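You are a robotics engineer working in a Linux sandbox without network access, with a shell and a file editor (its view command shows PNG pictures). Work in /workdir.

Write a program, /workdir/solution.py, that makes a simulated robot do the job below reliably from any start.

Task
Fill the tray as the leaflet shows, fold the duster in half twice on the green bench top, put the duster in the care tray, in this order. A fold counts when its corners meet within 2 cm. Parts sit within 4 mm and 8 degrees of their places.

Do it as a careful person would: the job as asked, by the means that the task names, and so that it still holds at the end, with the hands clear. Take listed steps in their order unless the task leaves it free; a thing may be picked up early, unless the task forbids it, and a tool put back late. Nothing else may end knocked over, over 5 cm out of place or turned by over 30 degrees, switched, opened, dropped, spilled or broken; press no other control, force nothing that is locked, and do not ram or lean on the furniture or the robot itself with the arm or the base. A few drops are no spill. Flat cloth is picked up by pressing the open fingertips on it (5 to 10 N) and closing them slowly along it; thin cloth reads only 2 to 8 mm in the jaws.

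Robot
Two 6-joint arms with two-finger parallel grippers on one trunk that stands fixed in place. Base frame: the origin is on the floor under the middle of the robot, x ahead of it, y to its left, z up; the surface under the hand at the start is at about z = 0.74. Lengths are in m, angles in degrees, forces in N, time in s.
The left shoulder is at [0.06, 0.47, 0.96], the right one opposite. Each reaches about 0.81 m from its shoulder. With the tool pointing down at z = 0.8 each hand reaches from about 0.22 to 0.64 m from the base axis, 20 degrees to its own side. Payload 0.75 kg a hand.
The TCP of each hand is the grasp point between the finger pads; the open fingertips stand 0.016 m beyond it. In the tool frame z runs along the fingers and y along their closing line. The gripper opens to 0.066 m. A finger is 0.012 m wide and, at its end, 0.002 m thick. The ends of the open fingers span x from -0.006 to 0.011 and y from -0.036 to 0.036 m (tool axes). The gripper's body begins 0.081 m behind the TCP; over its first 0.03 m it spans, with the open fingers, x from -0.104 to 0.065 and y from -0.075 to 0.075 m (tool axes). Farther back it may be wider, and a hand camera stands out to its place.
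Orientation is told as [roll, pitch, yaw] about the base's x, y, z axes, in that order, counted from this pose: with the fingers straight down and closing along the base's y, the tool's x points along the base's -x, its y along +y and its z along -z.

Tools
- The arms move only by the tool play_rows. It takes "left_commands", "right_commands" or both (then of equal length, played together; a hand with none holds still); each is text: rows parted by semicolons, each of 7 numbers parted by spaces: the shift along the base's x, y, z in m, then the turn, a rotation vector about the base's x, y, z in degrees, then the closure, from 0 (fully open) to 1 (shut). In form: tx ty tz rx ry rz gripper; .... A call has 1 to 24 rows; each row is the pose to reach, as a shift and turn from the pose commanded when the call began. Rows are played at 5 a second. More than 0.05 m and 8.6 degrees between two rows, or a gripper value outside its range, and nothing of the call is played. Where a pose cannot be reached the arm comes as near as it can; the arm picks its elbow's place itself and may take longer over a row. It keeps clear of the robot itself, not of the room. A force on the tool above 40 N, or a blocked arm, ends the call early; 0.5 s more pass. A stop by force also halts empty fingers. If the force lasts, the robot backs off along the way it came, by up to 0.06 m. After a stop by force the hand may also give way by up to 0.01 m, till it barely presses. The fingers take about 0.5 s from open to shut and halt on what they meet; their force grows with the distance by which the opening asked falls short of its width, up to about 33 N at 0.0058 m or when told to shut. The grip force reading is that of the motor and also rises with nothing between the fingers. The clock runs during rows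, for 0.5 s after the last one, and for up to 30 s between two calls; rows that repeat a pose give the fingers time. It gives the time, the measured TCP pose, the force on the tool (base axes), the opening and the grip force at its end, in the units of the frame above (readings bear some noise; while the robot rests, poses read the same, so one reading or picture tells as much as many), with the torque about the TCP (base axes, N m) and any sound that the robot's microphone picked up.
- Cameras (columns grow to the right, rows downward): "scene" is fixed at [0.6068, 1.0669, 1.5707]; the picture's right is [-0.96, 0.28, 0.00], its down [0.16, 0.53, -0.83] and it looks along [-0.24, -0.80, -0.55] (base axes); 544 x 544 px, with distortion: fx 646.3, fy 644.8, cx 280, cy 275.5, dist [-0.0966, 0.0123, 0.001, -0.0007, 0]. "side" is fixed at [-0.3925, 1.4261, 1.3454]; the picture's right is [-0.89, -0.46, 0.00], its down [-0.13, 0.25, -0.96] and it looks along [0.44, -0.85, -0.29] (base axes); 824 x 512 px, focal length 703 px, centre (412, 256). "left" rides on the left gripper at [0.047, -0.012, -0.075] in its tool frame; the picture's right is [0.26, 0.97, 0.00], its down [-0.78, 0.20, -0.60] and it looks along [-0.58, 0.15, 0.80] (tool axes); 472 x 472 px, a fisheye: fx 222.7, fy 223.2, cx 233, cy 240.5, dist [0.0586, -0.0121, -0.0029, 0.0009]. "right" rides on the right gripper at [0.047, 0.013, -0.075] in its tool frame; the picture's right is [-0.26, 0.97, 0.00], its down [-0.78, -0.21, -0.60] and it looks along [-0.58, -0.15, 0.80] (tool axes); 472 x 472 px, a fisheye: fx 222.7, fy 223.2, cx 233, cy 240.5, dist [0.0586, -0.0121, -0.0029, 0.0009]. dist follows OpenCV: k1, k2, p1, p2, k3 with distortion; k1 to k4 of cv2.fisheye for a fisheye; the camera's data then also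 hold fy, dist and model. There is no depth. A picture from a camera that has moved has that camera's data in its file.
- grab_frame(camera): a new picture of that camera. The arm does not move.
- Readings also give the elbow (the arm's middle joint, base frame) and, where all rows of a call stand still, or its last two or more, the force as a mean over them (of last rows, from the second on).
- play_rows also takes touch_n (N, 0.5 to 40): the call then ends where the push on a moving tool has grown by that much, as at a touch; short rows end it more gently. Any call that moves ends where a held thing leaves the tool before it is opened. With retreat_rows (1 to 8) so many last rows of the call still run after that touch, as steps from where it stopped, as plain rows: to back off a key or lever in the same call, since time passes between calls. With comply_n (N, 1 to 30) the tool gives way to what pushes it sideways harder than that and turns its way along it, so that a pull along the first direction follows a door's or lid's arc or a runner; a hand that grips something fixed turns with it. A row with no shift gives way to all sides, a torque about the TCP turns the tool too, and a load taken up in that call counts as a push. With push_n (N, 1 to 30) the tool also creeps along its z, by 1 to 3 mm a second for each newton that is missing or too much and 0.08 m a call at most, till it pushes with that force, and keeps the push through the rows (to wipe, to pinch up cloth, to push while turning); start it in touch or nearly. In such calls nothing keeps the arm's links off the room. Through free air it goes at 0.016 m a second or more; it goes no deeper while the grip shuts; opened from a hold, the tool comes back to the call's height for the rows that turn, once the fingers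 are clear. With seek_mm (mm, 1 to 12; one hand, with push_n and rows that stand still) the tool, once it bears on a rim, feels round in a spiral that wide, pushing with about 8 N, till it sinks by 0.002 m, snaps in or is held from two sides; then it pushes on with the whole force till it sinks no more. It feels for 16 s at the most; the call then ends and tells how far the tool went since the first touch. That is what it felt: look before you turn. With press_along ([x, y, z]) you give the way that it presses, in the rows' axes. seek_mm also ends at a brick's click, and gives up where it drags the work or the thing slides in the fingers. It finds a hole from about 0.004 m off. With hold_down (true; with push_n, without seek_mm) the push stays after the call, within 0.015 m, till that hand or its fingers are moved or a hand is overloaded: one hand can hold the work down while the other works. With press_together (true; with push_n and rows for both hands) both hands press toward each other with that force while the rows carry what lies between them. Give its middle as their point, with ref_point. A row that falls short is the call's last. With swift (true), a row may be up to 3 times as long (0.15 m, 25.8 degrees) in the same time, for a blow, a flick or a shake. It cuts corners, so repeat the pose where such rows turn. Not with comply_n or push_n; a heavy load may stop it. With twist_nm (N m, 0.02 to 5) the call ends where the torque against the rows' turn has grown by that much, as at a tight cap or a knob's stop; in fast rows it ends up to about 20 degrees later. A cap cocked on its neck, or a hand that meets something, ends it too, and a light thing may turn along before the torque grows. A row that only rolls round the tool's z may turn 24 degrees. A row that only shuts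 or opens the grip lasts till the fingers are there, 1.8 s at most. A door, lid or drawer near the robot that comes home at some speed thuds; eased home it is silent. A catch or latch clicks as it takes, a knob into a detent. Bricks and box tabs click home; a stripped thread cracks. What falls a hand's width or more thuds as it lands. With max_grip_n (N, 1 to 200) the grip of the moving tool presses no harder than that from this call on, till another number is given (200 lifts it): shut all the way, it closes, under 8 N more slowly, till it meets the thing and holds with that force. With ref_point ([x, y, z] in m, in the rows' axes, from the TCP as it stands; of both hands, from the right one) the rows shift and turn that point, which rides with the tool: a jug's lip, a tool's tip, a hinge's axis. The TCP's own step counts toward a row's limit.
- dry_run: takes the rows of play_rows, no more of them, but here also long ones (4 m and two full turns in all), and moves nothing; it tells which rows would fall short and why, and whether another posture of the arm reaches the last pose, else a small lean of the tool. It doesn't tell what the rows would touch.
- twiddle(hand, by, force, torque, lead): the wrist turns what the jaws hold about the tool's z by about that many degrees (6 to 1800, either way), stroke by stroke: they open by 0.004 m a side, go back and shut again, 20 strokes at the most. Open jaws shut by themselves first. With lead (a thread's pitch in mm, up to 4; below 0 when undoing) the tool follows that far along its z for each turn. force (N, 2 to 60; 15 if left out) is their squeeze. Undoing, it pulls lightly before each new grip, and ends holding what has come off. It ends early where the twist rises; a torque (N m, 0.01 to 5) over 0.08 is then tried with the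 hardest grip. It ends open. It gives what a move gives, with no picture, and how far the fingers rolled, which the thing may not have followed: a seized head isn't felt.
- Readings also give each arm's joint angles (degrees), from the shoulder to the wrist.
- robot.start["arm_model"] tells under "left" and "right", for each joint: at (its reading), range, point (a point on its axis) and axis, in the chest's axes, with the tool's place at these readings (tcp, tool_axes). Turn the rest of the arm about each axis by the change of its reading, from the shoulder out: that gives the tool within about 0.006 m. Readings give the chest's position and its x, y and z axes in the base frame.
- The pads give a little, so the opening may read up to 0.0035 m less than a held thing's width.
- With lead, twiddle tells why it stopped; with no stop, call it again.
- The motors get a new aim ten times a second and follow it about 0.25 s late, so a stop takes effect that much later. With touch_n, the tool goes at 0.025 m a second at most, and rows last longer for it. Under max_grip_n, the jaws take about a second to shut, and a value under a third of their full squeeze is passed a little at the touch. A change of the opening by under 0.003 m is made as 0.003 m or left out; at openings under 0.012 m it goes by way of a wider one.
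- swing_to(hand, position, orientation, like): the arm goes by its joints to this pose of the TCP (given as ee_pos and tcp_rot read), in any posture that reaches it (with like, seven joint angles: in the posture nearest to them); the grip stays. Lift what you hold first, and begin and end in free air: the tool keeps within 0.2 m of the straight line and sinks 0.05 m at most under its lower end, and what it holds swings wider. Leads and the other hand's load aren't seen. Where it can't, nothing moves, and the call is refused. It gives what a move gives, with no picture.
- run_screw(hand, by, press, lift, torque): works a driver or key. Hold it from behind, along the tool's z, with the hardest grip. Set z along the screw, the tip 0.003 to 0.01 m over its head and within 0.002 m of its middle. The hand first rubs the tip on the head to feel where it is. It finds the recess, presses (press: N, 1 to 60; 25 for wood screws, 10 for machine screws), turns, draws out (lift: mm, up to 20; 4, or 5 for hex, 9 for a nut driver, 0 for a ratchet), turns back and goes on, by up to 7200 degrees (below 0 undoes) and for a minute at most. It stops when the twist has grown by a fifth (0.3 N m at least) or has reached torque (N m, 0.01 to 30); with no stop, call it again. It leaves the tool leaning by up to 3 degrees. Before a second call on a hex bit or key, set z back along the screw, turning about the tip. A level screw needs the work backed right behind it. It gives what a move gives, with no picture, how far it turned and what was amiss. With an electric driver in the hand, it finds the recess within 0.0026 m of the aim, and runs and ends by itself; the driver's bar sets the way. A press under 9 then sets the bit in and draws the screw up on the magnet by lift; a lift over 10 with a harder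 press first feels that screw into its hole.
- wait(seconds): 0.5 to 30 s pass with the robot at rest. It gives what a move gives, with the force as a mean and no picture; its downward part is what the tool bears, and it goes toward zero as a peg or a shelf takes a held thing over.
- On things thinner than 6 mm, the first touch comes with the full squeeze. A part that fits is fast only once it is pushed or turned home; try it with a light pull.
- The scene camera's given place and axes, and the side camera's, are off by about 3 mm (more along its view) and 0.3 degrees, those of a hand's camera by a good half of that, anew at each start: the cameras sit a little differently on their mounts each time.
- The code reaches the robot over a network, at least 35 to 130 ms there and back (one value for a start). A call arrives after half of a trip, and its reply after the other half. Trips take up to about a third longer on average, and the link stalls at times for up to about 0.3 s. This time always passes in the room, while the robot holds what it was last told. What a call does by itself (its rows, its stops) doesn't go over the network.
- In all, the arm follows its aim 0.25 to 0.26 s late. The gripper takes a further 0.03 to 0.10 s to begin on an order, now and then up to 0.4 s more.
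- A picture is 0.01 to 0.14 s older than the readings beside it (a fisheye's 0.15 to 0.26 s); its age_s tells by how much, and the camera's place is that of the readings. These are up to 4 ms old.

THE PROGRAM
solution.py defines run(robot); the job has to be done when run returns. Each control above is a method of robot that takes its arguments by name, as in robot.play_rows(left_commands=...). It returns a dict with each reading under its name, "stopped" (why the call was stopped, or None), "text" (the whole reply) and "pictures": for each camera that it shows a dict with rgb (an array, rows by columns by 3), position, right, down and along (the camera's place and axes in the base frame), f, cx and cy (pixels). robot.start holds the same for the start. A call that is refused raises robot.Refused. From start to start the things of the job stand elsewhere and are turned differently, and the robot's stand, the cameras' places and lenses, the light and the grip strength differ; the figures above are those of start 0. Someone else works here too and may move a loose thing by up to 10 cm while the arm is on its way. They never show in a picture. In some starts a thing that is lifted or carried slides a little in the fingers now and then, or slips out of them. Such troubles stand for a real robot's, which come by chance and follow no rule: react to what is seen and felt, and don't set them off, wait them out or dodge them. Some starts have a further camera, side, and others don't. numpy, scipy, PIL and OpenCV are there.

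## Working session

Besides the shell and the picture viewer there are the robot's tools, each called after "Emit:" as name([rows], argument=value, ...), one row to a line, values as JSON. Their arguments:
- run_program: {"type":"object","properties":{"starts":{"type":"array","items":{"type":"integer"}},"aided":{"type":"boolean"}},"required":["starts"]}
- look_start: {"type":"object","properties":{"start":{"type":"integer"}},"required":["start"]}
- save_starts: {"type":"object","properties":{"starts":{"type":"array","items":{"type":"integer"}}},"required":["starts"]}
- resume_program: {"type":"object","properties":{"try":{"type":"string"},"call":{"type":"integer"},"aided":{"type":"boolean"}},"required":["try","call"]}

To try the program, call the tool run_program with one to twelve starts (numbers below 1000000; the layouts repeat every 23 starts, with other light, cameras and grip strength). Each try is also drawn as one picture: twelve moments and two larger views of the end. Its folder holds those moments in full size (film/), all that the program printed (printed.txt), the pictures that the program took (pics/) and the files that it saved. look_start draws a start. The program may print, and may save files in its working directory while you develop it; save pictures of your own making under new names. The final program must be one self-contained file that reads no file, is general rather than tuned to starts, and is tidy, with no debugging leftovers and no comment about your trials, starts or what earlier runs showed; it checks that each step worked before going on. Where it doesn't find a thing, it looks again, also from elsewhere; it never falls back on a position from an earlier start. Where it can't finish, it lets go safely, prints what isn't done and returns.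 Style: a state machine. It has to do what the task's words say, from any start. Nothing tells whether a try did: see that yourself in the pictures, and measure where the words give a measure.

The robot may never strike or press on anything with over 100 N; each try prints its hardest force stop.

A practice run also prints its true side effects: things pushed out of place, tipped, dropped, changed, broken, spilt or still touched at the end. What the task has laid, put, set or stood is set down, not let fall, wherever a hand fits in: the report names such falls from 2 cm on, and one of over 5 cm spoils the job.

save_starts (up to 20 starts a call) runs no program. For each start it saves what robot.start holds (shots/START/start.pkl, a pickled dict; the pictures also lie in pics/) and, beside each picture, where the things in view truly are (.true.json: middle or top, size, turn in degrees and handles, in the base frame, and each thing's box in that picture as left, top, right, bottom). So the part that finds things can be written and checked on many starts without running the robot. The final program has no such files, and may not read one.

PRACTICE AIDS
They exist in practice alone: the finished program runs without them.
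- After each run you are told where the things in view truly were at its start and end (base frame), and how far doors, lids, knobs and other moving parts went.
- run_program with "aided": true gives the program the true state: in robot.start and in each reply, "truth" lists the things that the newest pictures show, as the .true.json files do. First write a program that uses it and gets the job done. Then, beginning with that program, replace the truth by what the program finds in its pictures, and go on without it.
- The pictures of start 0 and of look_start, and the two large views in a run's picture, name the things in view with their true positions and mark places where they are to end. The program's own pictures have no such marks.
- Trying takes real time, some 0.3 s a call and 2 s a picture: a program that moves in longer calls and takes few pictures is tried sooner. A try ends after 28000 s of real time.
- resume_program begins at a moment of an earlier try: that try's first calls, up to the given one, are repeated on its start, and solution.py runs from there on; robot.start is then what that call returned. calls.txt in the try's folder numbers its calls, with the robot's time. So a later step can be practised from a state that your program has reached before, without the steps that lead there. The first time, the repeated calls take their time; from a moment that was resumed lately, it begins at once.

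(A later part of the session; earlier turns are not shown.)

```bash
cd /workdir; cat src/s4_parts.py
```

```text
# ---------------------------------------------------------------- the states

class State(Enum):
    SURVEY = auto()
    CHOOSE = auto()
    SEARCH = auto()
    RETRIEVE = auto()
    PICK = auto()
    RELAY = auto()
    INSERT = auto()
    CHECK = auto()
    INSPECT = auto()
    REGROUP = auto()
    SPREAD = auto()
    DRAG = auto()
    HANG = auto()
    SMOOTH = auto()
    SLIDE = auto()
    FOLD = auto()
    PEEL = auto()
    REVIEW = auto()
    STOW = auto()
    CONFIRM = auto()
    UNPACK = auto()
    RECOVER = auto()
    DONE = auto()


class Filling:
    """Puts the parts into their pockets. Only the right hand reaches the tray, so the left one hands parts on by the bench."""

    # Where each hand looks from: x, y, height, yaw and lean.
    VIEWS = {"left": [(0.33, 0.42, 0.21, -15, 0), (0.52, 0.44, 0.21, 25, 10), (0.50, 0.24, 0.23, -45, 10),
                      (0.32, 0.25, 0.18, 15, -5), (0.33, 0.08, 0.21, -60, 0), (0.44, 0.03, 0.23, -20, 20)],
             "right": [(0.42, 0.0, 0.23, 25, 15), (0.33, -0.14, 0.19, 55, 0), (0.45, -0.27, 0.25, 0, 0), (0.38, -0.5, 0.25, -25, 0)]}

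    def __init__(self, body, site):
        self.body, self.site = body, site
        self.arm, self.mark, self.grasp = body.left, None, None
        self.fallen = None        # the frame of a part that is to be retrieved
        self.direct = False       # whether the planned grasp suits the pocket
        self.spurned = []         # spots (x, y, radius) where the held part could not be put down
        self.searches = self.tries = 0

    @property
    def part(self):
        return TRAY.POCKETS[self.site.steps[0]][0]

    @property
    def missing(self):
        """Whether fewer parts of the next kind are known to stand on the bench than the leaflet asks for."""
        return sum(mark.shape is self.part for mark in self.site.parts) < self.site.wanted.count(self.part)

    def tour(self, arm, shift=(0, 0), turned=0):
        self.body.park(self.body.other(arm))
        for x, y, height, yaw, lean in self.VIEWS[arm.side]:
            self.body.move({arm: [raised(arm.pose, 0.145), (tool(at(np.add((x, y), shift), height), yaw + turned, lean), FULL_OPEN)]}, rest=1)
            yield

    def survey(self):
        """Finds the things, and with them how the hands truly stand."""
        body, site = self.body, self.site
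        for arm in body.arms:
            for _ in self.tour(arm):
                if not arm.camera_shift.any():
                    shift = body.picture(arm).camera_shift()
                    arm.camera_shift = arm.camera_shift if shift is None else shift
                site.look(arm, hunt=arm is body.right and not site.tray and arm.pos[1] < -0.2)
        if not site.tray:
            raise Setback("the tray was not found")
        for x, height, yaw in ((0.08, 0.15, 30), (-0.03, 0.2, -20)):
            body.travel(body.right, tool(apply(site.tray.frame, [x, 0, height]), yaw, 5))
            site.look(body.right, hunt=True)
        return State.CHOOSE

    def opening(self, part):
        return min(FULL_OPEN, 2 * part.radius + 0.026)

    @staticmethod
    def room(hand, opening, obstacles):
        """How far the open gripper keeps from the obstacles, up to an ample distance."""
        near = obstacles[np.linalg.norm(obstacles[:, :2] - hand[:2, 3], axis=1) < 0.2]
        points = apply(hand, Fingers(opening).bulk())[:, None]
        aside = np.linalg.norm(points[..., :2] - near[:, :2], axis=2) - near[:, 2]
        return np.maximum(aside, points[..., 2] - BENCH_Z - near[:, 3]).min(initial=0.025)

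    def grasps(self, arm, pos, leans, obstacles):
        """The grasps of the part that stands at pos, as far as in reach, best first: the room round the fingers, and the pose."""
        rated = []
        for rank, lean in enumerate(leans):
            for side in range(-75, 76, 15):
                yaw = arm.azimuth(pos) + side
                hand = tool(pos + UP * self.part.grip + 0.003 * along(yaw), yaw, lean)
                if arm.reaches(hand) and arm.reaches(shifted(hand, UP * 0.1)):
                    room = self.room(hand, self.opening(self.part), obstacles)
                    rated.append((room - 0.00006 * abs(side) - 0.003 * rank, room, hand))
        return [r[1:] for r in sorted(rated, key=lambda r: -r[0])]

    def pocket_lean(self):
        """The least lean with which the right hand reaches the pocket."""
        seat = self.site.tray.frame @ TRAY.seat(self.site.steps[0])
        hand = lambda lean: seat @ tool(UP * (self.part.grip + 0.05), 0, lean)
        return next((lean for lean in range(0, 35, 5) if self.body.right.reaches(hand(lean))), 35)

    def choose(self):
        """Picks the next part of the leaflet, a hand and a grasp."""
        body, site = self.body, self.site
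        if not site.steps:
            return State.CONFIRM if site.stowed else State.INSPECT
        if self.missing:
            return State.SEARCH
        self.mark = mark = max((m for m in site.parts if m.shape is self.part), key=lambda m: (min(m.quality, 0.5), -m.pos[1]))
        leans = (15, 25, 35, 45, 0, 55)
        options = [(min(room, 0.012) + bonus, arm, hand, bonus > 0)
                   for arm, choice, bonus in ((body.right, [self.pocket_lean()], 0.005), (body.left, leans, 0), (body.right, leans, -0.002))
                   for room, hand in self.grasps(arm, mark.pos, choice, site.obstacles(mark))]
        for _, self.arm, self.grasp, self.direct in sorted(options, key=lambda o: -o[0])[:25]:
            body.park(body.other(self.arm))
            if body.can_reach(self.arm, self.grasp):
                return State.PICK
        raise Setback(f"the {self.part.name} is out of reach")

    def views(self, sign):
        """Pictures of the bench and the tray, first by the hand that worked last."""
        body, site = self.body, self.site
        yield site.look(self.arm)[0]
        for arm in (self.arm, body.other(self.arm)):
            if arm is body.right:
                body.park(body.left)
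                yield site.view_tray(0.04, 20 * sign)
                yield site.view_tray(-0.06, -20 * sign)
            for _ in self.tour(arm, (0.02 * sign, 0.04 * sign), 20 * sign):
                yield site.look(arm)[0]

    def search(self):
        """Looks for a missing part, each time from other places; it may have fallen over or into the tray."""
        self.searches += 1
        seat = self.site.tray.frame @ TRAY.seat(self.site.steps[0])
        for picture in self.views((-1) ** self.searches):
            if not self.missing:
                return State.CHOOSE
            self.fallen = self.site.find_fallen(picture, self.part)
            if self.fallen is not None:
                seated = dist(self.fallen[:2, 3], seat[:2, 3]) < 0.006 and tilt(self.fallen) < 45
                return State.CHECK if seated and self.searches % 2 else State.RETRIEVE
        raise Setback(f"the {self.part.name} was not found")

    def fallen_grasps(self, frame):
        """The grasps of a fallen part, best first: hand, pose, the width between the jaws, and whether it can be stood up from there.

        To stand it up, the fingers slant toward its foot; otherwise it is first taken to a better place."""
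        part, obstacles, options = self.part, self.site.obstacles(seated=True), []
        top, breadth = heading(frame[:3, 2]), 2 * part.radius
        holds = [(top + spin, lean, breadth, part.grip - 0.008) for spin in (0, 180) for lean in (0, 15, 30)]
        holds += [(top + spin, lean, part.height, part.height / 2) for spin in (90, -90) for lean in (0, 15) if part.height < FULL_OPEN - 0.01]
        holds += [(top, -35, breadth, part.grip - 0.006)] * bool(self.site.from_tray(frame[None, :2, 3])[0] > 0)
        for arm in self.body.arms:
            if tilt(frame) < 45:
                options += [(room, arm, hand, breadth, True) for room, hand in self.grasps(arm, frame[:3, 3], (15, 25, 35, 45), obstacles)[:3]]
                continue
            for yaw, lean, width, height in holds:
                hand = tool(apply(frame, UP * height) + 0.003 * along(yaw), yaw, lean)
                hand = hand @ pose(-UP * max(0.0, TIP + (0.002 - part.radius) / np.cos(np.radians(lean))))
                if abs(wrap(yaw - arm.azimuth(hand[:3, 3]))) < (150 if lean < 0 else 100) and arm.reaches(hand) and arm.reaches(shifted(hand, UP * 0.08)):
                    room = self.room(hand, min(FULL_OPEN, width + 0.022), obstacles)
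                    merit = 0.02 * (lean < 0 and room > 0.006) - 0.004 * (width != breadth) - 0.00005 * abs(lean)
                    options.append((min(room, 0.012) + merit, arm, hand, width, lean < 0))
        return [option[1:] for option in sorted(options, key=lambda option: -option[0])]

    def retrieve(self):
        """Picks up a fallen part."""
        body, site, part = self.body, self.site, self.part
        for _ in range(4):
            planned = self.fallen
            for self.arm, grasp, width, stands in self.fallen_grasps(planned):
                body.park(body.other(self.arm))
                above = tool(grasp[:3, 3] + UP * 0.15, self.arm.azimuth(grasp[:3, 3]), 10)
                body.travel(self.arm, above)
                if body.can_reach(self.arm, grasp):
                    break
            else:
                raise Setback(f"the {part.name} is out of reach")
            body.travel(self.arm, raised(grasp, 0.1), level=0.1)
            self.fallen = site.find_fallen(site.look(self.arm)[0], part)
            if self.fallen is None:
                return State.CHOOSE
            miss = offset(planned, self.fallen)
            if dist(miss[:3], 0) < 0.012 and dist(miss[3:], 0) < 15:
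                grasp = self.fallen @ inverse(planned) @ grasp
                body.go({self.arm: [(shifted(grasp, UP * 0.06), min(FULL_OPEN, width + 0.022))]}, step=0.02)
                self.seize(grasp, self.fallen, width, 0.02 + part.radius + (part.height - part.grip) * (tilt(planned) < 45))
                site.load.lying, self.direct = not stands, False
                self.carry([shifted(site.load.pose, UP * 0.05)], step=0.015)
                return State.RELAY
        raise Setback(f"the {part.name} does not keep still")

    def still_there(self, planned):
        """Looks whether the chosen part stands where the grasp was planned."""
        seen = [m for m in self.site.look(self.arm)[1] if m.shape is self.part and dist(m.pos, planned) < 0.012]
        if seen:
            self.mark = seen[0]
        return bool(seen)

    def pick(self):
        body, site, arm, part = self.body, self.site, self.arm, self.part
        planned, back = self.mark.pos, along(heading(self.grasp[:3, 1]) + 90)
        body.travel(arm, shifted(self.grasp, UP * (part.height - part.grip + 0.08) + 0.01 * back))
        seen = self.still_there(planned)
        if seen or self.mark in site.parts:
            above = shifted(self.grasp, self.mark.pos - planned + UP * (part.height - part.grip + TIP + 0.012))
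            body.go({arm: [(above, self.opening(part))]}, step=0.02, rest=1)
            seen = self.still_there(planned)
        if not seen:
            site.parts = [m for m in site.parts if m is not self.mark]
            body.go({arm: [raised(arm.pose, 0.17)]}, rest=1)
            site.look(arm)
            return State.CHOOSE
        grasp = shifted(self.grasp, self.mark.pos - planned)
        site.parts.remove(self.mark)
        self.seize(grasp, pose(self.mark.pos), 2 * part.radius, part.height - part.grip + TIP + 0.005)
        self.carry([shifted(site.load.pose, UP * 0.035)], step=0.015)
        site.look(arm)
        return State.INSERT if self.direct else State.RELAY

    def seize(self, grasp, frame, width, clearance):
        """Comes down gently on the part in this frame, from so far above the grasp, and shuts the fingers on it."""
        body, arm, part = self.body, self.arm, self.part
        body.come_down(arm, shifted(grasp, UP * clearance), within=0.002, tries=3)
        if not body.move({arm: [shifted(grasp, UP * 0.008)]}, step=0.005, touch_n=6):
            body.move({arm: [shifted(grasp, UP * 0.001)]}, step=0.004, touch_n=6)
        if tilt(frame) > 45 and arm.pos[2] > grasp[2, 3] + 0.001:
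            body.move({arm: [shifted(grasp, -UP * 0.002)]}, step=0.003, touch_n=6)
        if dist(arm.pos, grasp[:3, 3]) > 0.007:
            raise Setback(f"the fingers met something at the {part.name}")
        body.grip({arm: 0}, rest=3)
        if tilt(frame) < 45:
            frame = pose(frame[:3, 3], turn(UP * (heading(grasp[:3, 1]) - 90)))
        frame = inverse(arm.pose) @ frame
        frame[1, 3] *= width == part.height
        self.site.load = Load(arm, part, frame, width)
        if abs(arm.width - width + 0.001) > 0.005:
            raise Setback(f"the fingers missed the {part.name}")

    def carry(self, frames, **options):
        """Takes the held part through these poses."""
        load = self.site.load
        self.body.go({load.arm: [load.hand_for(frame) for frame in frames]}, rest=1, **options)
        if not load.gripped:
            raise Setback(f"the {load.part.name} slipped out of the fingers")

    def carry_over(self, frames):
        """Carries the part to these poses in turn, just clear of all that stands in the way."""
        load, obstacles = self.site.load, self.site.obstacles()
        frames = [load.pose if tilt(load.pose) > 45 else pose(load.pose[:3, 3], turn(UP * heading(load.pose[:3, 0])))] + frames
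        aside = np.min([from_line(obstacles[:, :2], a[:2, 3], b[:2, 3]) for a, b in zip(frames, frames[1:])], axis=0) - obstacles[:, 2]
        reach = load.part.radius + 0.025 + 0.6 * np.maximum(obstacles[:, 3] - 0.03, 0)
        level = obstacles[aside < reach, 3].max(initial=0.005) + 0.03
        self.carry([raised(frame, level) for frame in frames], step=0.03)

    def resting(self, spot):
        """The held part's pose on the bench at a spot. One that cannot be stood up yet lies across the arm's way."""
        load = self.site.load
        outward = load.arm.azimuth(spot)
        if not load.lying:
            return pose(spot, turn(UP * outward))
        frames = [pose(spot + UP * load.part.radius, turn(UP * (outward + side)) @ LYING) @ pose(-UP * load.part.height / 2) for side in (90, -90)]
        return max(frames, key=lambda frame: frame[:3, 2] @ load.pose[:3, 2] - 3 * load.hand_for(frame)[:3, 0] @ along(outward))

    def free_spot(self):
        """A pose for the held part on the bare bench, where its hand can leave it and it can be taken on.

        A spot that needs a straight wrist is the last choice, since the arm is clumsy there."""
        site, load, right = self.site, self.site.load, self.body.right
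        x, y = site.CELLS.T
        spots, obstacles = site.CELLS[site.bare & (x > 0.275) & (x < 0.5) & (y > -0.35) & (y < 0.2)], site.obstacles(seated=True)
        taken = np.vstack([obstacles[:, :3], np.c_[site.CELLS, 0 * x][~site.bare & (x < 0.6) & (np.abs(y + 0.07) < 0.36)], *self.spurned])
        room = (np.linalg.norm(spots[:, None] - taken[:, :2], axis=2) - taken[:, 2]).min(axis=1) - load.part.radius
        score = np.minimum(room, 0.06) - 0.05 * np.linalg.norm(spots - load.pose[:2, 3], axis=1)
        lean, straight = self.pocket_lean(), None
        for spot in map(at, spots[[i for i in np.argsort(-score) if room[i] > 0.01]]):
            frame = self.resting(spot)
            hand, onward = load.hand_for(frame), tool(spot + UP * (load.part.grip + 0.1), right.azimuth(spot), lean)
            if load.arm.reaches(load.hand_for(raised(frame, 0.11))) and load.arm.stretch(hand) > 0.25:
                suits = any(option[3] for option in self.fallen_grasps(frame)[:1]) if load.lying else right.stretch(onward) < right.LONGEST - 0.012
                if suits and self.room(hand, load.opening, obstacles) > 0.003:
                    if all(abs(load.arm.as_read(raised(hand, h), load.arm.joints)[1][4]) > 12 for h in (0, 0.1)):
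                        return frame
                    straight = frame if straight is None else straight
        if straight is not None:
            return straight
        raise Setback("there is no free spot on the bench")

    def relay(self):
        """Puts the held part down where it can be taken on."""
        site, load = self.site, self.site.load
        for _ in range(3):
            spot = self.free_spot()
            self.spurned = self.spurned[-3:] + [[*spot[:2, 3], 0.01]]
            self.carry_over([spot])
            site.look(load.arm)
            if from_line(site.obstacles()[:, :2], spot[:2, 3], spot[:2, 3]).min() > load.part.radius + 0.02:
                break
        self.set_down(spot)
        self.spurned = []
        site.look(load.arm)
        return State.CHOOSE

    def set_down(self, spot):
        body, site, load = self.body, self.site, self.site.load
        self.carry([shifted(spot, UP * 0.03), shifted(spot, UP * 0.012)], step=0.015)
        for _ in range(3):
            body.move({load.arm: [load.hand_for(shifted(spot, -UP * 0.008))]}, step=0.004, touch_n=4)
            if load.pose[2, 3] < spot[2, 3] + 0.004:
                break
        self.let_go(load.opening)

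    def let_go(self, width):
        body, load = self.body, self.site.load
        body.grip({load.arm: width}, rest=2)
        self.site.load = None
        rise = load.part.height - load.part.grip + TIP + 0.03
        body.shift({load.arm: [UP * h for h in np.linspace(0, rise, 7)[1:]]})
        body.go({load.arm: [(raised(load.arm.pose, 0.145), FULL_OPEN)]}, rest=1)

    def seat(self):
        """Looks for the tray, from higher up if need be, and gives the pose of the part in its pocket."""
        site = self.site
        site.look(self.body.right)
        if site.tray_seen is not None:
            return site.tray_seen @ TRAY.seat(site.steps[0])
        for back in (0.08, 0.16):
            self.carry([raised(site.load.pose, 0.12), pose(apply(site.tray.frame, [0.11 - back, 0, 0.18]))])
            site.look(self.body.right, hunt=True)
            if site.tray_seen is not None:
                return None
        raise Setback("the tray is not in sight")

    def insert(self):
        body, site, load = self.body, self.site, self.site.load
        arm = load.arm
        hover = shifted(site.tray.frame @ TRAY.seat(site.steps[0]), UP * 0.05)
        if dist(load.pose[:2, 3], hover[:2, 3]) > 0.02:
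            self.carry_over([shifted(hover, -0.09 * site.tray.frame[:3, 0])])
        self.carry([hover], step=0.02)
        for attempt in range(4):
            seat = self.seat()
            if seat is None or dist(seat[:2, 3], load.pose[:2, 3]) > 0.02:
                return State.INSERT
            if attempt and dist(apply(inverse(seat), load.pose[:3, 3])[:2], 0) < 0.0007 + 0.0002 * attempt:
                break
            body.come_down(arm, load.hand_for(seat @ pose(UP * (TRAY.DEPTH + 0.004))))
        site.tray_touched = True
        rest = lambda: apply(inverse(seat), load.pose[:3, 3])[2]
        body.shift({arm: [-seat[:3, 2] * depth for depth in np.arange(0.004, rest() + 0.009, 0.004)]}, touch_n=5)
        self.tries += 1
        if rest() > 0.0075 and load.gripped and self.tries % 3 == 0:
            body.grip({arm: 0}, rest=3, push_n=8, seek_mm=3)
        if rest() > 0.0075 or not load.gripped:
            body.shift({arm: [UP * 0.015, UP * 0.03, UP * 0.04]})
            raise Setback(f"the {load.part.name} did not go into its pocket")
        self.tries = 0
        self.let_go(min(FULL_OPEN, 2 * load.part.radius + 0.0105))
        return State.CHECK

    def is_seated(self, picture, step):
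        seat = self.site.tray_seen @ TRAY.seat(step)
        fit = picture.fit(Sunk(TRAY.POCKETS[step][0]), seat, [0.002, 0.002, 0.004, 3, 3, 0.01], (5, 3, 2), picture.clear)
        miss = inverse(seat) @ fit.frame
        return fit.good(0.5, 15) and dist(miss[:3, 3], 0) < 0.004 and tilt(miss) < 6

    def unseated(self, steps):
        """Looks into the pockets of these steps; gives those in which no part stands."""
        site, arm, left = self.site, self.body.right, list(steps)
        self.body.park(self.body.left)
        for step in steps:
            x, y = TRAY.POCKETS[step][1]
            for back, aside, yaw in ((0.035, 0, 0), (0.06, -0.03, 25), (0.02, 0.03, -25)):
                if step in left:
                    self.body.travel(arm, site.tray.frame @ tool([x - back, y + aside, 0.135], yaw, 10), level=0.13)
                    picture, _ = site.look(arm, hunt=True)
                    left = [other for other in left if site.tray_seen is None or not self.is_seated(picture, other)]
        return left

    def check(self):
        """Looks whether the part stands in its pocket."""
        step, self.arm = self.site.steps.pop(0), self.body.right
        if self.unseated([step]):
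            self.site.steps.insert(0, step)
            raise Setback(f"the {self.part.name} does not stand in its pocket")
        return State.CHOOSE

    def inspect(self):
        """Looks whether all parts still stand in their pockets."""
        site, self.arm = self.site, self.body.right
        site.steps = self.unseated(site.filled)
        if site.steps:
            raise Setback(f"the {self.part.name} no longer stands in its pocket")
        return State.DONE if site.stowed else State.SPREAD

    def regroup(self):
        """After a setback: goes on with a part that is still held, or clears the hands and looks again."""
        body, site, load = self.body, self.site, self.site.load
        if load and load.gripped and abs(load.arm.width - load.width) < 0.006:
            body.move({load.arm: [load.hand_for(raised(load.pose, 0.055))]}, step=0.02)
            return State.INSERT if self.direct else State.RELAY
        site.load = None
        if load and load.gripped:
            body.grip({load.arm: FULL_OPEN}, rest=2)
        for arm in body.arms:
            body.unwind(arm)
        site.look(self.arm)
        return State.CHOOSE if site.tray else State.SURVEY

    def leave(self):
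        """Puts down a part that is still held."""
        load = self.site.load
        if load and load.gripped:
            spot = self.free_spot()
            self.carry_over([spot])
            self.set_down(spot)
```

```bash
cd /workdir; python dev/sm.py 094 | cut -c1-1500; python dev/f2.py 094
```

```text
start101 t383 [252 .27 s29 f197] f [276 .46 s13 f229] b !left hand out of reach, approached RECOVER [306 .41 s24 f243] f [339 .33 s23 f165] b [377 .51 s24 f254] f= [401 1.01 s7 f8] SMOOTH [410 1.02 s6 f7] SMOOTH [419 1.04 s5 f9] SMOOTH [429 1.04 s5 f9] FOLD@712 w2.2/1.5 [458 .50 s10 f20 10:11 32:15] PEEL@754 w1.8 [478 .50 s27 f138] DRAG [500 .49 s24 f189] DRAG [522 .54 s30 f135] DRAG [541 .35 s31 f172] f [572 .87 s23 f42] b= [601 1.03 s9 f15] SMOOTH [612 1.02 s5 f11] SMOOTH [623 1.04 s5 f12] SMOOTH [634 1.04 s5 f12] FOLD@1067 w2.2/2.0 [662 .52 s5 f14 10:4 32:8] SLIDE [678 .52 s6 f15 10:3 32:9] FOLD@1160 w2.6/2.4 [704 .28 s14 f24 10:20 20:24 21:6 30:24 31:8 32:5] g26.5 PEEL@1208 w1.8 [731 .45 s29 f128] DRAG [756 .52 s38 f81] f [787 .69 s29 f101] b= [815 .80 s20 f50] f= [844 .43 s28 f222] b [879 .87 s20 f30] f= [904 .81 s17 f46] b= [933 .84 s16 f30] DRAG [953 .41 s19 f175] f [985 .50 s16 f236] b [1015 .52 s19 f131] DRAG [1040 .31 s16 f143] DRAG [1067 .38 s34 f155] DRAG [1084 .29 s20 f192] DRAG [1104 .36 s23 f233] f [1128 .58 s15 f216] b [1160 .95 s26 f12] f= [1191 .94 s6 f32] b= [1222 1.03 s17 f16] SMOOTH [1232 1.02 s18 f12] f= [1259 .96 s12 f47] b= [1287 1.03 s21 f15] DRAG [1307 .27 s24 f135] f [1336 .40 s25 f179] f [1368 .73 s24 f163] b= [1398 .92 s25 f34] f= [1422 .94 s24 f33] f= END t2551
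start102 t352 [234 .20 s18 f186] f [260 .43 s19 f262] b= [295 .84 s25 f41] f= [322 .84 s8 f79] b= [349 1.02 s4 f14] SMOOTH [358 1.04 s4 f11] SMOOTH [368 1.05 s4 f12] FOLD@604 w2.5/2.1 [396 .51 s6 f12 21:2 30:5] SLIDE [413 .51 s7 f14 21:2 30:5] FOLD@682 w3.0/2.8 [437 .27 s11 f22 10:5 20:21 21:16 30:5 31:4 32:19] g33.3 PEEL@724 w2.3 [464 .29 s15 f157] f [493 .26 s13 f184] DRAG [509 .42 s26 f133] b [540 .47 s26 f163] f [572 .73 s25 f94] b= [600 .92 s10 f31] b= [631 .93 s11 f37] b= [659 1.00 s10 f13] SMOOTH [669 1.01 s10 f8] SMOOTH [678 1.02 s9 f10] FOLD@1148 w2.5/2.3 [704 .51 s8 f14 10:15 32:5] SLIDE [722 .50 s7 f18 10:16 32:5] FOLD@1248 w3.0/3.2 [749 .26 s10 f19 10:4 20:35 21:36 30:25 31:25 32:15] g47.8 PEEL@1299 !the fingers missed the duster RECOVER [765 .26 s15 f144] DRAG [782 .34 s29 f141] f [810 .44 s1000 f292] b [838 .57 s23 f110] f [869 .78 s20 f75] b= [899 .97 s8 f17] SMOOTH [909 1.00 s5 f11] SMOOTH [919 1.00 s5 f12] SMOOTH [929 1.00 s5 f11] f= [952 1.03 s3 f10] FOLD@1650 w2.3/2.5 [978 .48 s4 f12 10:3 32:8] SLIDE [994 .49 s4 f14 10:3 32:9] FOLD@1719 w4.1/4.6 [1024 .25 s25 f34 10:9 20:45 21:37 30:25 31:18 32:22] g40.3 PEEL@1834 w1.4 [1045 .50 s22 f164] b= [1076 .74 s30 f51] f= [1111 .97 s9 f18] SMOOTH [1121 1.03 s7 f7] SMOOTH [1130 1.03 s5 f9] FOLD@2015 w2.3/2.3 [1157 .50 s15 f12 21:2 30:9] SLIDE [1176 .50 s15 f10 21:2 30:8] FOLD@2089 w3.0/2.8 [1204 .26 s13 f21 10:6 20:5 21:4 30:29 31:23 32:24] g37.1 PEEL@2154 w2.8 [1232 .39 s20 f183] b [1259 .54 s45 f139] f [1286 .88 s1
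start103 t986 [477 .21 s16 f220] DRAG [503 .37 s25 f225] f [536 .86 s19 f106] b= [567 .88 s10 f61] f= [591 1.00 s11 f13] FOLD@1200 w2.0/2.4 [617 .50 s4 f13 10:4 32:16] SLIDE [632 .50 s7 f11 10:4 32:16] FOLD@1270 w3.2/2.7 [660 .26 s7 f26 10:18 20:22 21:7 30:30 31:13 32:9] g28.3 PEEL@1341 w1.9 [681 .51 s44 f188] DRAG [698 .33 s23 f160] DRAG [715 .31 s17 f151] DRAG [733 .29 s26 f219] f [760 .46 s20 f186] b [788 .83 s11 f37] f= [815 .82 s20 f53] b= [845 1.02 s8 f12] SMOOTH [855 1.03 s8 f8] FOLD@1702 w2.0/2.4 [883 .52 s9 f11 21:7 30:11] SLIDE [899 .52 s7 f14 21:5 30:12] FOLD@1779 w3.1/2.7 [928 .27 s5 f10 10:15 20:9 21:9 30:9 31:9 32:10] g12.5 STOW CONFIRM g15.1 UNPACK GAPS 10:22 20:14 21:15 30:14 31:10 32:6 UNPACK [974 .32 s26 f188] f [1006 .46 s15 f209] b [1039 .85 s17 f56] f= [1068 .80 s10 f46] b= [1098 .89 s19 f39] f= [1126 1.02 s4 f13] FOLD@2202 w2.4/2.0 [1152 .52 s4 f9 10:12 32:22] SLIDE [1168 .52 s7 f9 10:12 32:22] FOLD@2274 w2.7/3.1 [1193 .27 s22 f38 10:35 20:8 21:39 30:17 31:32 32:22] g51.0 PEEL@2321 w1.2 [1219 .37 s14 f156] f !the fingers missed the duster RECOVER [1240 .36 s15 f171] b [1270 .75 s20 f85] f= !the fingers missed the duster RECOVER END t2516
start104 t376 [257 .21 s21 f203] DRAG !the fingers missed the duster RECOVER [282 .33 s21 f162] f !the fingers missed the duster RECOVER [309 .35 s29 f166] DRAG [335 .43 s23 f208] f [367 .83 s7 f103] b= [396 1.04 s4 f16] SMOOTH [406 1.05 s3 f11] FOLD@638 w2.4/2.1 [436 .51 s5 f15 21:1 30:6] PEEL@688 w2.1 [455 .53 s26 f114] b !left hand out of reach, approached RECOVER [486 .64 s25 f108] f= [512 .53 s17 f167] b= !left hand out of reach, approached RECOVER [542 .72 s21 f86] f= [571 .76 s14 f104] b= [599 .91 s6 f32] f= [627 .96 s13 f25] SMOOTH [638 .94 s15 f24] DRAG [654 .25 s14 f171] DRAG [677 .39 s20 f161] b [708 .50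 s18 f111] f [741 .46 s20 f168] f [774 .82 s31 f102] b= [807 .92 s33 f21] f= !the fingers missed the duster RECOVER [826 .92 s27 f18] b= [858 .95 s31 f14] DRAG !the fingers missed the duster RECOVER [880 .97 s32 f9] DRAG [898 .34 s11 f150] f [929 .48 s34 f140] DRAG [955 .31 s22 f343] b [994 .45 s19 f241] f [1027 .91 s17 f49] b= [1056 .92 s25 f13] f= [1084 .99 s13 f8] SMOOTH [1095 .99 s8 f10] SMOOTH [1104 1.01 s8 f8] FOLD@1890 w2.4/2.1 [1133 .52 s8 f11 10:5 32:14] SLIDE [1149 .52 s11 f9 10:10 32:15] FOLD@1976 w3.3/3.3 [1180 .26 s9 f8 10:6 20:9 21:10 30:11 31:10 32:7] g10.6 STOW CONFIRM g14.7 UNPACK GAPS 10:9 20:12 21:12 30:17 31:16 32:9 UNPACK !the fingers missed the duster RECOVER CONFIRM UNPACK GAPS 10:25 20:29 21:11 30:34 31:13 32:9 UNPACK [1244 .35 s22 f169] f [1272 .50 s4 f146] b= [1301 .95 s21 f12] f= [1328 .91 s9 f42] b= [1363 1.02 s13 f14] SMOOTH [1374 1.00 s
start105 t420 [290 .27 s21 f198] DRAG [317 .46 s31 f159] f [342 .49 s15 f218] b [375 .91 s33 f15] f= [400 1.02 s5 f13] SMOOTH [411 1.04 s5 f13] FOLD@649 w7.1/2.2 [444 .53 s7 f19 21:17 30:27] PEEL@730 !the fingers missed the duster RECOVER [462 .53 s12 f144] b= [488 .52 s7 f143] f= [512 .59 s13 f135] b= [540 .99 s6 f7] SMOOTH [549 1.05 s5 f11] SMOOTH [560 1.05 s5 f11] FOLD@935 w2.5/2.2 [586 .48 s2 f13 21:2 30:6] SLIDE [606 .49 s3 f13 21:2 30:7] FOLD@1010 w2.8/3.4 [632 .26 s9 f20 10:8 20:17 21:20 30:8 31:3 32:18] g28.5 PEEL@1068 w1.9 [656 .44 s22 f149] f [685 .58 s17 f129] f [714 .58 s24 f174] b [741 .97 s19 f9] SMOOTH [752 .97 s21 f9] f= [778 1.00 s11 f12] SMOOTH [789 1.00 s9 f6] SMOOTH [799 1.01 s6 f12] FOLD@1363 w2.2/2.2 [830 .49 s9 f12 10:2 32:19] SLIDE [847 .49 s7 f11 10:2 32:19] FOLD@1441 w3.1/2.8 [873 .25 s7 f16 10:5 20:15 21:13 30:19 31:22 32:24] g12.0 STOW CONFIRM g12.8 UNPACK GAPS 10:3 20:12 21:12 30:14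 31:17 32:21 UNPACK [921 .33 s17 f195] f [952 .43 s13 f163] f [983 .29 s21 f203] DRAG [1006 .23 s26 f219] f [1033 .47 s25 f205] b [1062 .95 s24 f14] f= [1087 1.01 s4 f11] SMOOTH [1097 1.03 s4 f10] FOLD@1919 w1.9/1.9 [1122 .52 s4 f12 10:8 32:5] SLIDE [1139 .53 s6 f14 10:8 32:6] FOLD@1987 w2.8/2.8 [1163 .27 s12 f29 10:25 20:27 21:13 30:23 31:9 32:10] g35.0 PEEL@2032 w1.9 [1190 .37 s16 f144] b [1220 .34 s18 f161] f !right hand out of reach, approached RECOVER [1231 .35 s16 f154] DRAG [1251 .27 s20 f154] f [1280 .63 s29 f103] b= [1308 .77 s24 f74] f= [1344 .86 s8 f37] b= [1
start106 t471 [309 .19 s19 f204] DRAG [334 .43 s22 f264] b [361 .96 s21 f11] f= [390 .98 s7 f28] b= [419 1.03 s4 f13] SMOOTH [429 1.05 s3 f12] FOLD@698 w2.3/1.9 [454 .53 s3 f12 10:4 32:2] SLIDE [470 .52 s4 f14 10:5 32:2] FOLD@798 w3.0/2.7 [496 .26 s6 f9 10:4 20:2 21:4 30:6 31:4 32:4] g11.6 STOW CONFIRM g17.3 UNPACK GAPS 10:2 20:3 21:3 30:7 31:6 32:4 UNPACK [544 .39 s21 f197] f [575 .54 s19 f172] b [607 1.00 s8 f7] SMOOTH [617 1.02 s6 f10] SMOOTH [628 1.02 s6 f9] FOLD@1093 w2.3/1.9 [655 .48 s4 f10 10:8 32:12] SLIDE [671 .48 s7 f10 10:8 32:12] FOLD@1179 w2.7/3.0 [696 .27 s16 f18 10:11 20:13 21:24 30:28 31:22 32:36] g51.0 PEEL@1227 w1.5 [725 .43 s1000 f601] b= [757 .51 s32 f200] f !left hand out of reach, approached RECOVER [768 .51 s36 f154] b= !the fingers missed the duster RECOVER [790 .52 s20 f205] f [819 .81 s7 f110] b= [848 .96 s9 f23] SMOOTH [859 .98 s6 f7] SMOOTH [869 1.00 s5 f9] FOLD@1529 w2.3/2.3 [897 .51 s8 f10 21:5 30:9] SLIDE [914 .51 s8 f9 21:5 30:10] FOLD@1607 w3.0/1.9 [943 .28 s17 f31 10:21 20:18 21:4 30:34 31:14 32:16] g27.4 PEEL@1662 w1.5 [967 .34 s13 f140] f [999 .50 s32 f131] b [1030 .94 s12 f18] SMOOTH [1040 .99 s4 f14] SMOOTH [1049 1.04 s5 f10] FOLD@1844 w1.9/2.3 [1072 .49 s8 f14 21:1 30:4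] SLIDE [1088 .49 s10 f10 21:2 30:4] FOLD@1910 w3.4/2.3 [1116 .26 s28 f29 10:13 20:7 21:20 30:4 31:16 32:5] g17.5 STOW CONFIRM g13.3 UNPACK GAPS 10:2 20:18 21:18 30:3 31:5 32:20 UNPACK [1164 .29 s19 f182] f [1194 .55 s10 f107] b [1227 .88 s27 f50] f= [1256 1.02 s6 f12] SMO
start107 t365 [243 .29 s1000 f274] DRAG [269 .31 s22 f206] f [297 .43 s19 f216] f [323 .45 s31 f197] b [359 .66 s30 f99] f= [387 .81 s16 f74] b= [418 .98 s8 f12] SMOOTH [429 1.00 s6 f7] FOLD@713 w2.2/2.2 [457 .47 s5 f11 21:4 30:6] SLIDE [475 .48 s6 f13 21:4 30:6] FOLD@787 w2.9/3.2 [498 .26 s16 f25 10:20 20:34 21:14 30:6 31:15 32:29] g47.4 PEEL@829 w1.4 [515 .44 s32 f150] b [543 .77 s14 f103] f= [573 .74 s11 f88] b= [600 .74 s15 f54] f= [625 .76 s11 f66] b= [652 .82 s12 f40] f= !the duster slipped out of the RECOVER [679 .57 s32 f160] DRAG [699 .32 s21 f170] f [731 .55 s34 f185] b= [760 .79 s18 f51] b= [794 .55 s21 f168] DRAG [810 .26 s25 f203] DRAG [831 .26 s19 f171] f [859 .40 s1000 f214] b !left hand out of reach, approached RECOVER [894 .48 s35 f223] DRAG [918 .35 s22 f203] f !the fingers missed the duster RECOVER [939 .35 s24 f218] DRAG !the fingers missed the duster RECOVER [955 .37 s31 f222] DRAG [972 .38 s37 f196] f [1004 .44 s21 f148] f [1030 .32 s28 f180] f [1057 .34 s1000 f838] b [1088 .68 s16 f131] f= [1117 .94 s11 f34] b= [1149 .91 s12 f51] DRAG [1166 .33 s18 f162] f [1197 .78 s18 f126] b= [1224 .78 s14 f54] f= [1251 .89 s8 f41] b= [1281 .94 s7 f23] SMOOTH [1292 1.03 s8 f9] SMOOTH [1302 1.02 s7 f8] FOLD@2319 w2.2/2.2 [1329 .47 s6 f12 21:23 30:15] SLIDE [1345 .47 s7 f12 21:23 30:15] FOLD@2408 w2.9/3.4 [1369 .25 s13 f16 10:26 20:13 21:30 30:31 31:26 32:43] g35.9 PEEL@2449 w1.4 [1393 .39 s21 f164] b END t2559
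start108 t478 [317 .23 s25 f262] DRAG [337 .34 s20 f181] f [366 .51 s29 f175] b [401 .67 s18 f71] f= [434 .92 s14 f43] b= [466 .94 s12 f32] f= [499 .98 s28 f15] b= [530 .94 s26 f33] DRAG [549 .32 s17 f130] f [578 .42 s15 f162] b [613 .99 s6 f7] SMOOTH [622 1.03 s5 f6] FOLD@1048 w2.5/2.2 [648 .50 s6 f11 21:11 30:4] SLIDE [668 .51 s6 f14 21:11 30:3] FOLD@1128 w3.4/3.1 [693 .27 s9 f16 10:8 20:24 21:20 30:4 31:5 32:21] g30.3 PEEL@1175 w1.5 [709 .36 s34 f225] f [735 .48 s11 f221] b [768 .83 s25 f58] f= [798 1.02 s6 f14] SMOOTH [808 1.03 s5 f13] FOLD@1390 w2.5/2.5 [836 .48 s4 f10 10:15 32:6] SLIDE [852 .48 s3 f10 10:15 32:7] FOLD@1464 w3.4/4.3 [888 .23 s11 f24 10:7 20:9 21:12 30:8 31:10 32:12] g7.8 STOW CONFIRM g23.5 UNPACK GAPS 10:10 20:7 21:16 30:14 31:19 32:14 UNPACK !the fingers missed the duster RECOVER CONFIRM UNPACK GAPS 10:9 20:6 21:15 30:13 31:19 32:14 UNPACK [957 .29 s29 f174] f [988 .32 s22 f232] f [1017 .33 s19 f192] b [1050 .69 s20 f71] f= [1076 .59 s35 f105] b= [1114 .86 s24 f60] f= [1146 .97 s11 f17] SMOOTH [1156 1.02 s9 f11] SMOOTH [1166 1.02 s7 f7] SMOOTH [1176 1.02 s6 f10] FOLD@2086 w2.5/2.5 [1205 .48 s5 f10 10:20 32:15] SLIDE [1222 .47 s5 f12 10:21 32:16] FOLD@2178 w6.5/4.7 [1259 .26 s12 f15 10:4 20:25 21:25 30:15 31:14 32:34] g30.5 PEEL@2268 !the fingers missed the duster RECOVER [1282 .26 s13 f153] DRAG [1300 .19 s19 f183] DRAG [1325 .48 s22 f137] DRAG [1347 .37 s17 f127] DRAG [1374 .28 s17 f196] f END t2545
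start110 t388 [269 .21 s18 f207] DRAG [289 .24 s19 f199] f [315 .52 s18 f167] b [347 .88 s19 f41] f= [372 .82 s13 f71] b= [400 1.02 s6 f15] SMOOTH [409 1.04 s4 f12] FOLD@644 w2.1/2.0 [432 .53 s3 f12 10:4 32:5] SLIDE [450 .53 s5 f14 10:4 32:5] FOLD@711 w3.4/2.2 [475 .28 s12 f25 10:6 20:33 21:28 30:15 31:11 32:22] g36.5 PEEL@762 w1.9 [500 .39 s9 f143] f [531 .35 s14 f170] DRAG [557 .27 s20 f186] f [588 .39 s16 f145] b [620 .48 s12 f175] f= [654 .95 s18 f21] b= [687 .99 s9 f11] SMOOTH [697 1.00 s7 f8] FOLD@1149 w2.2/2.5 [728 .50 s9 f13 21:22 30:5] SLIDE [746 .49 s16 f14 21:22 30:5] FOLD@1260 w3.4/2.6 [770 .27 s10 f20 10:16 20:18 21:27 30:7 31:16 32:12] g31.4 PEEL@1304 w1.6 [791 .47 s28 f118] b [821 .64 s36 f92] f= [847 .89 s18 f30] b= [875 .95 s19 f24] f= [901 .91 s6 f62] b= [934 1.00 s24 f15] f= [961 .86 s8 f91] DRAG [978 .40 s27 f212] DRAG [998 .35 s16 f174] f !left hand out of reach, approached RECOVER [1030 .37 s18 f167] f [1058 .64 s39 f211] b= [1088 .78 s29 f106] f= [1112 .78 s8 f80] b= [1145 .91 s8 f29] f= [1172 .80 s10 f67] DRAG [1191 .28 s23 f179] b [1225 .52 s26 f131] f= [1250 .94 s14 f21] b= [1285 .90 s20 f55] f= [1310 .97 s10 f20] SMOOTH [1320 .97 s8 f14] b= [1350 .99 s8 f8] SMOOTH [1361 .99 s8 f7] FOLD@2326 w2.4/2.1 [1389 .49 s5 f14 10:6 32:7] SLIDE [1405 .48 s8 f16 10:6 32:5] FOLD@2409 w3.6/2.4 [1431 .26 s9 f12 10:21 20:16 21:11 30:23 31:10 32:14] g26.1 PEEL@2459 w1.4 [1455 .38 s23 f146] f END t2513
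start111 t423 [276 .20 s18 f204] DRAG !the fingers missed the duster RECOVER [302 .23 s15 f201] DRAG [327 .33 s15 f146] f [358 .50 s16 f180] b= !the fingers missed the duster RECOVER [376 .52 s21 f255] b= [401 .92 s17 f19] f= [431 .89 s6 f57] b= [465 1.03 s6 f11] FOLD@780 w1.9/2.1 [493 .52 s6 f20 21:8 30:12] PEEL@841 w1.8 [514 .50 s31 f106] DRAG [532 .31 s22 f217] DRAG [552 .27 s23 f184] DRAG [578 .37 s18 f149] f [610 .56 s23 f186] b [640 .88 s13 f47] f= [669 .95 s8 f27] SMOOTH [680 .94 s10 f27] b= [707 1.01 s11 f14] SMOOTH [718 1.05 s10 f13] FOLD@1254 w2.0/2.1 [745 .53 s4 f14 21:2 30:15] SLIDE [759 .54 s6 f14 21:2 30:14] FOLD@1324 w3.2/2.5 [782 .27 s4 f10 10:15 20:16 21:3 30:15 31:16 32:16] g13.0 STOW CONFIRM g13.6 INSPECT GAPS 10:6 20:8 21:6 30:18 31:23 32:21 INSPECT END t1433
94_101 678 pre 10:3 32:9 [2.6 2.4] P 2.6 2.4 10:6 32:8 | H 10:28 20:23 21:32 30:29 31:31 32:13 | END 10:20 20:24 21:6 30:24 31:8 32:5
94_102 413 pre 21:2 30:5 [3.0 2.8] P 3.0 2.8 21:8 30:6 | H 10:30 20:32 21:21 30:8 31:26 32:28 | END 10:5 20:21 21:16 30:5 31:4 32:19
94_102 722 pre 10:16 32:5 [3.0 3.9] P 3.0 3.2 10:10 32:15 | H 10:8 20:39 21:37 30:37 31:32 32:16 | END 10:4 20:35 21:36 30:25 31:25 32:15
94_102 994 pre 10:3 32:9 [4.1 2.8] [5.1 4.8] [5.1 5.1] [4.1 4.6] P 4.1 4.6 10:2 32:17 | H 10:19 20:60 21:43 30:52 31:34 32:17 | END 10:9 20:45 21:37 30:25 31:18 32:22
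94_102 1176 pre 21:2 30:8 [4.4 3.9] [3.9 4.4] [3.0 2.8] P 3.0 2.8 21:1 30:18 | H 10:19 20:18 21:5 30:29 31:24 32:23 | END 10:6 20:5 21:4 30:29 31:23 32:24
94_103 632 pre 10:4 32:16 [3.6 4.4] [3.2 7.5] [3.2 2.7] P 3.2 2.7 10:12 32:17 | H 10:18 20:34 21:27 30:27 31:11 32:25 | END 10:18 20:22 21:7 30:30 31:13 32:9
94_103 899 pre 21:5 30:12 [3.1 2.7] P 3.1 2.7 21:2 30:11 | H 10:43 20:20 21:25 30:16 31:28 32:11 | END 10:15 20:9 21:9 30:9 31:9 32:10
94_103 1168 pre 10:12 32:22 [2.7 3.6] P 2.7 3.1 10:11 32:23 | H 10:44 20:25 21:41 30:43 31:44 32:28 | END 10:35 20:8 21:39 30:17 31:32 32:22
94_104 1149 pre 10:10 32:15 [10.5 3.6] [10.8 3.3] [3.3 3.3] P 3.3 3.3 10:9 32:15 | H 10:4 20:7 21:8 30:14 31:15 32:16 | END 10:6 20:9 21:10 30:11 31:10 32:7
94_105 606 pre 21:2 30:7 [3.1 4.3] [2.8 3.4] P 2.8 3.4 21:13 30:9 | H 10:22 20:18 21:25 30:14 31:11 32:17 | END 10:8 20:17 21:20 30:8 31:3 32:18
94_105 847 pre 10:2 32:19 [3.1 2.8] P 3.1 2.8 10:2 32:22 | H 10:10 20:23 21:14 30:22 31:23 32:25 | END 10:5 20:15 21:13 30:19 31:22 32:24
94_105 1139 pre 10:8 32:6 [2.8 2.8] P 2.8 2.8 10:16 32:6 | H 10:23 20:30 21:24 30:27 31:19 32:12 | END 10:25 20:27 21:13 30:23 31:9 32:10
94_106 470 pre 10:5 32:2 [3.0 2.7] P 3.0 2.7 10:3 32:2 | H 10:5 20:12 21:12 30:18 31:17 32:7 | END 10:4 20:2 21:4 30:6 31:4 32:4
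94_106 671 pre 10:8 32:12 [2.7 3.0] P 2.7 3.0 10:8 32:19 | H 10:28 20:8 21:33 30:27 31:27 32:27 | END 10:11 20:13 21:24 30:28 31:22 32:36
94_106 914 pre 21:5 30:10 [3.0 1.9] P 3.0 1.9 21:4 30:11 | H 10:24 20:24 21:13 30:43 31:29 32:41 | END 10:21 20:18 21:4 30:34 31:14 32:16
94_106 1088 pre 21:2 30:4 [3.4 2.3] P 3.4 2.3 21:1 30:5 | H 10:26 20:28 21:26 30:5 31:29 32:26 | END 10:13 20:7 21:20 30:4 31:16 32:5
94_106 1305 pre 21:3 30:8 [3.8 3.4] P 3.8 3.4 21:6 30:10 | H 10:27 20:42 21:19 30:33 31:8 32:12 | END 10:15 20:34 21:20 30:21 31:7 32:13
94_107 475 pre 21:4 30:6 [3.1 3.4] P 2.9 3.2 21:7 30:7 | H 10:50 20:53 21:14 30:23 31:27 32:31 | END 10:20 20:34 21:14 30:6 31:15 32:29
94_107 1345 pre 21:23 30:15 [2.9 3.4] P 2.9 3.4 21:24 30:13 | H 10:57 20:49 21:22 30:33 31:39 32:44 | END 10:26 20:13 21:30 30:31 31:26 32:43
94_108 668 pre 21:11 30:3 [3.4 3.1] P 3.4 3.1 21:15 30:3 | H 10:33 20:28 21:29 30:5 31:29 32:24 | END 10:8 20:24 21:20 30:4 31:5 32:21
94_108 852 pre 10:15 32:7 [3.4 4.0] [4.3 4.3] [3.7 4.3] [3.4 4.3] P 3.4 4.3 10:15 32:6 | H 10:18 20:19 21:33 30:7 31:16 32:21 | END 10:7 20:9 21:12 30:8 31:10 32:12
94_108 1222 pre 10:21 32:16 [3.4 4.0] [7.7 4.3] [8.4 4.3] [6.8 4.7] P 6.5 4.7 10:21 32:23 | H 10:20 20:31 21:37 30:13 31:23 32:36 | END 10:4 20:25 21:25 30:15 31:14 32:34
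94_110 450 pre 10:4 32:5 [3.4 3.4] P 3.4 2.2 10:2 32:9 | H 10:10 20:34 21:31 30:29 31:21 32:27 | END 10:6 20:33 21:28 30:15 31:11 32:22
94_110 746 pre 21:22 30:5 [3.5 2.6] P 3.4 2.6 21:19 30:5 | H 10:20 20:20 21:23 30:7 31:17 32:14 | END 10:16 20:18 21:27 30:7 31:16 32:12
94_110 1405 pre 10:6 32:5 [3.7 2.4] P 3.6 2.4 10:16 32:5 | H 10:25 20:26 21:35 30:46 31:49 32:25 | END 10:21 20:16 21:11 30:23 31:10 32:14
94_111 759 pre 21:2 30:14 [3.4 2.5] P 3.2 2.5 21:2 30:13 | H 10:24 20:24 21:4 30:14 31:30 32:31 | END 10:15 20:16 21:3 30:15 31:16 32:16
```

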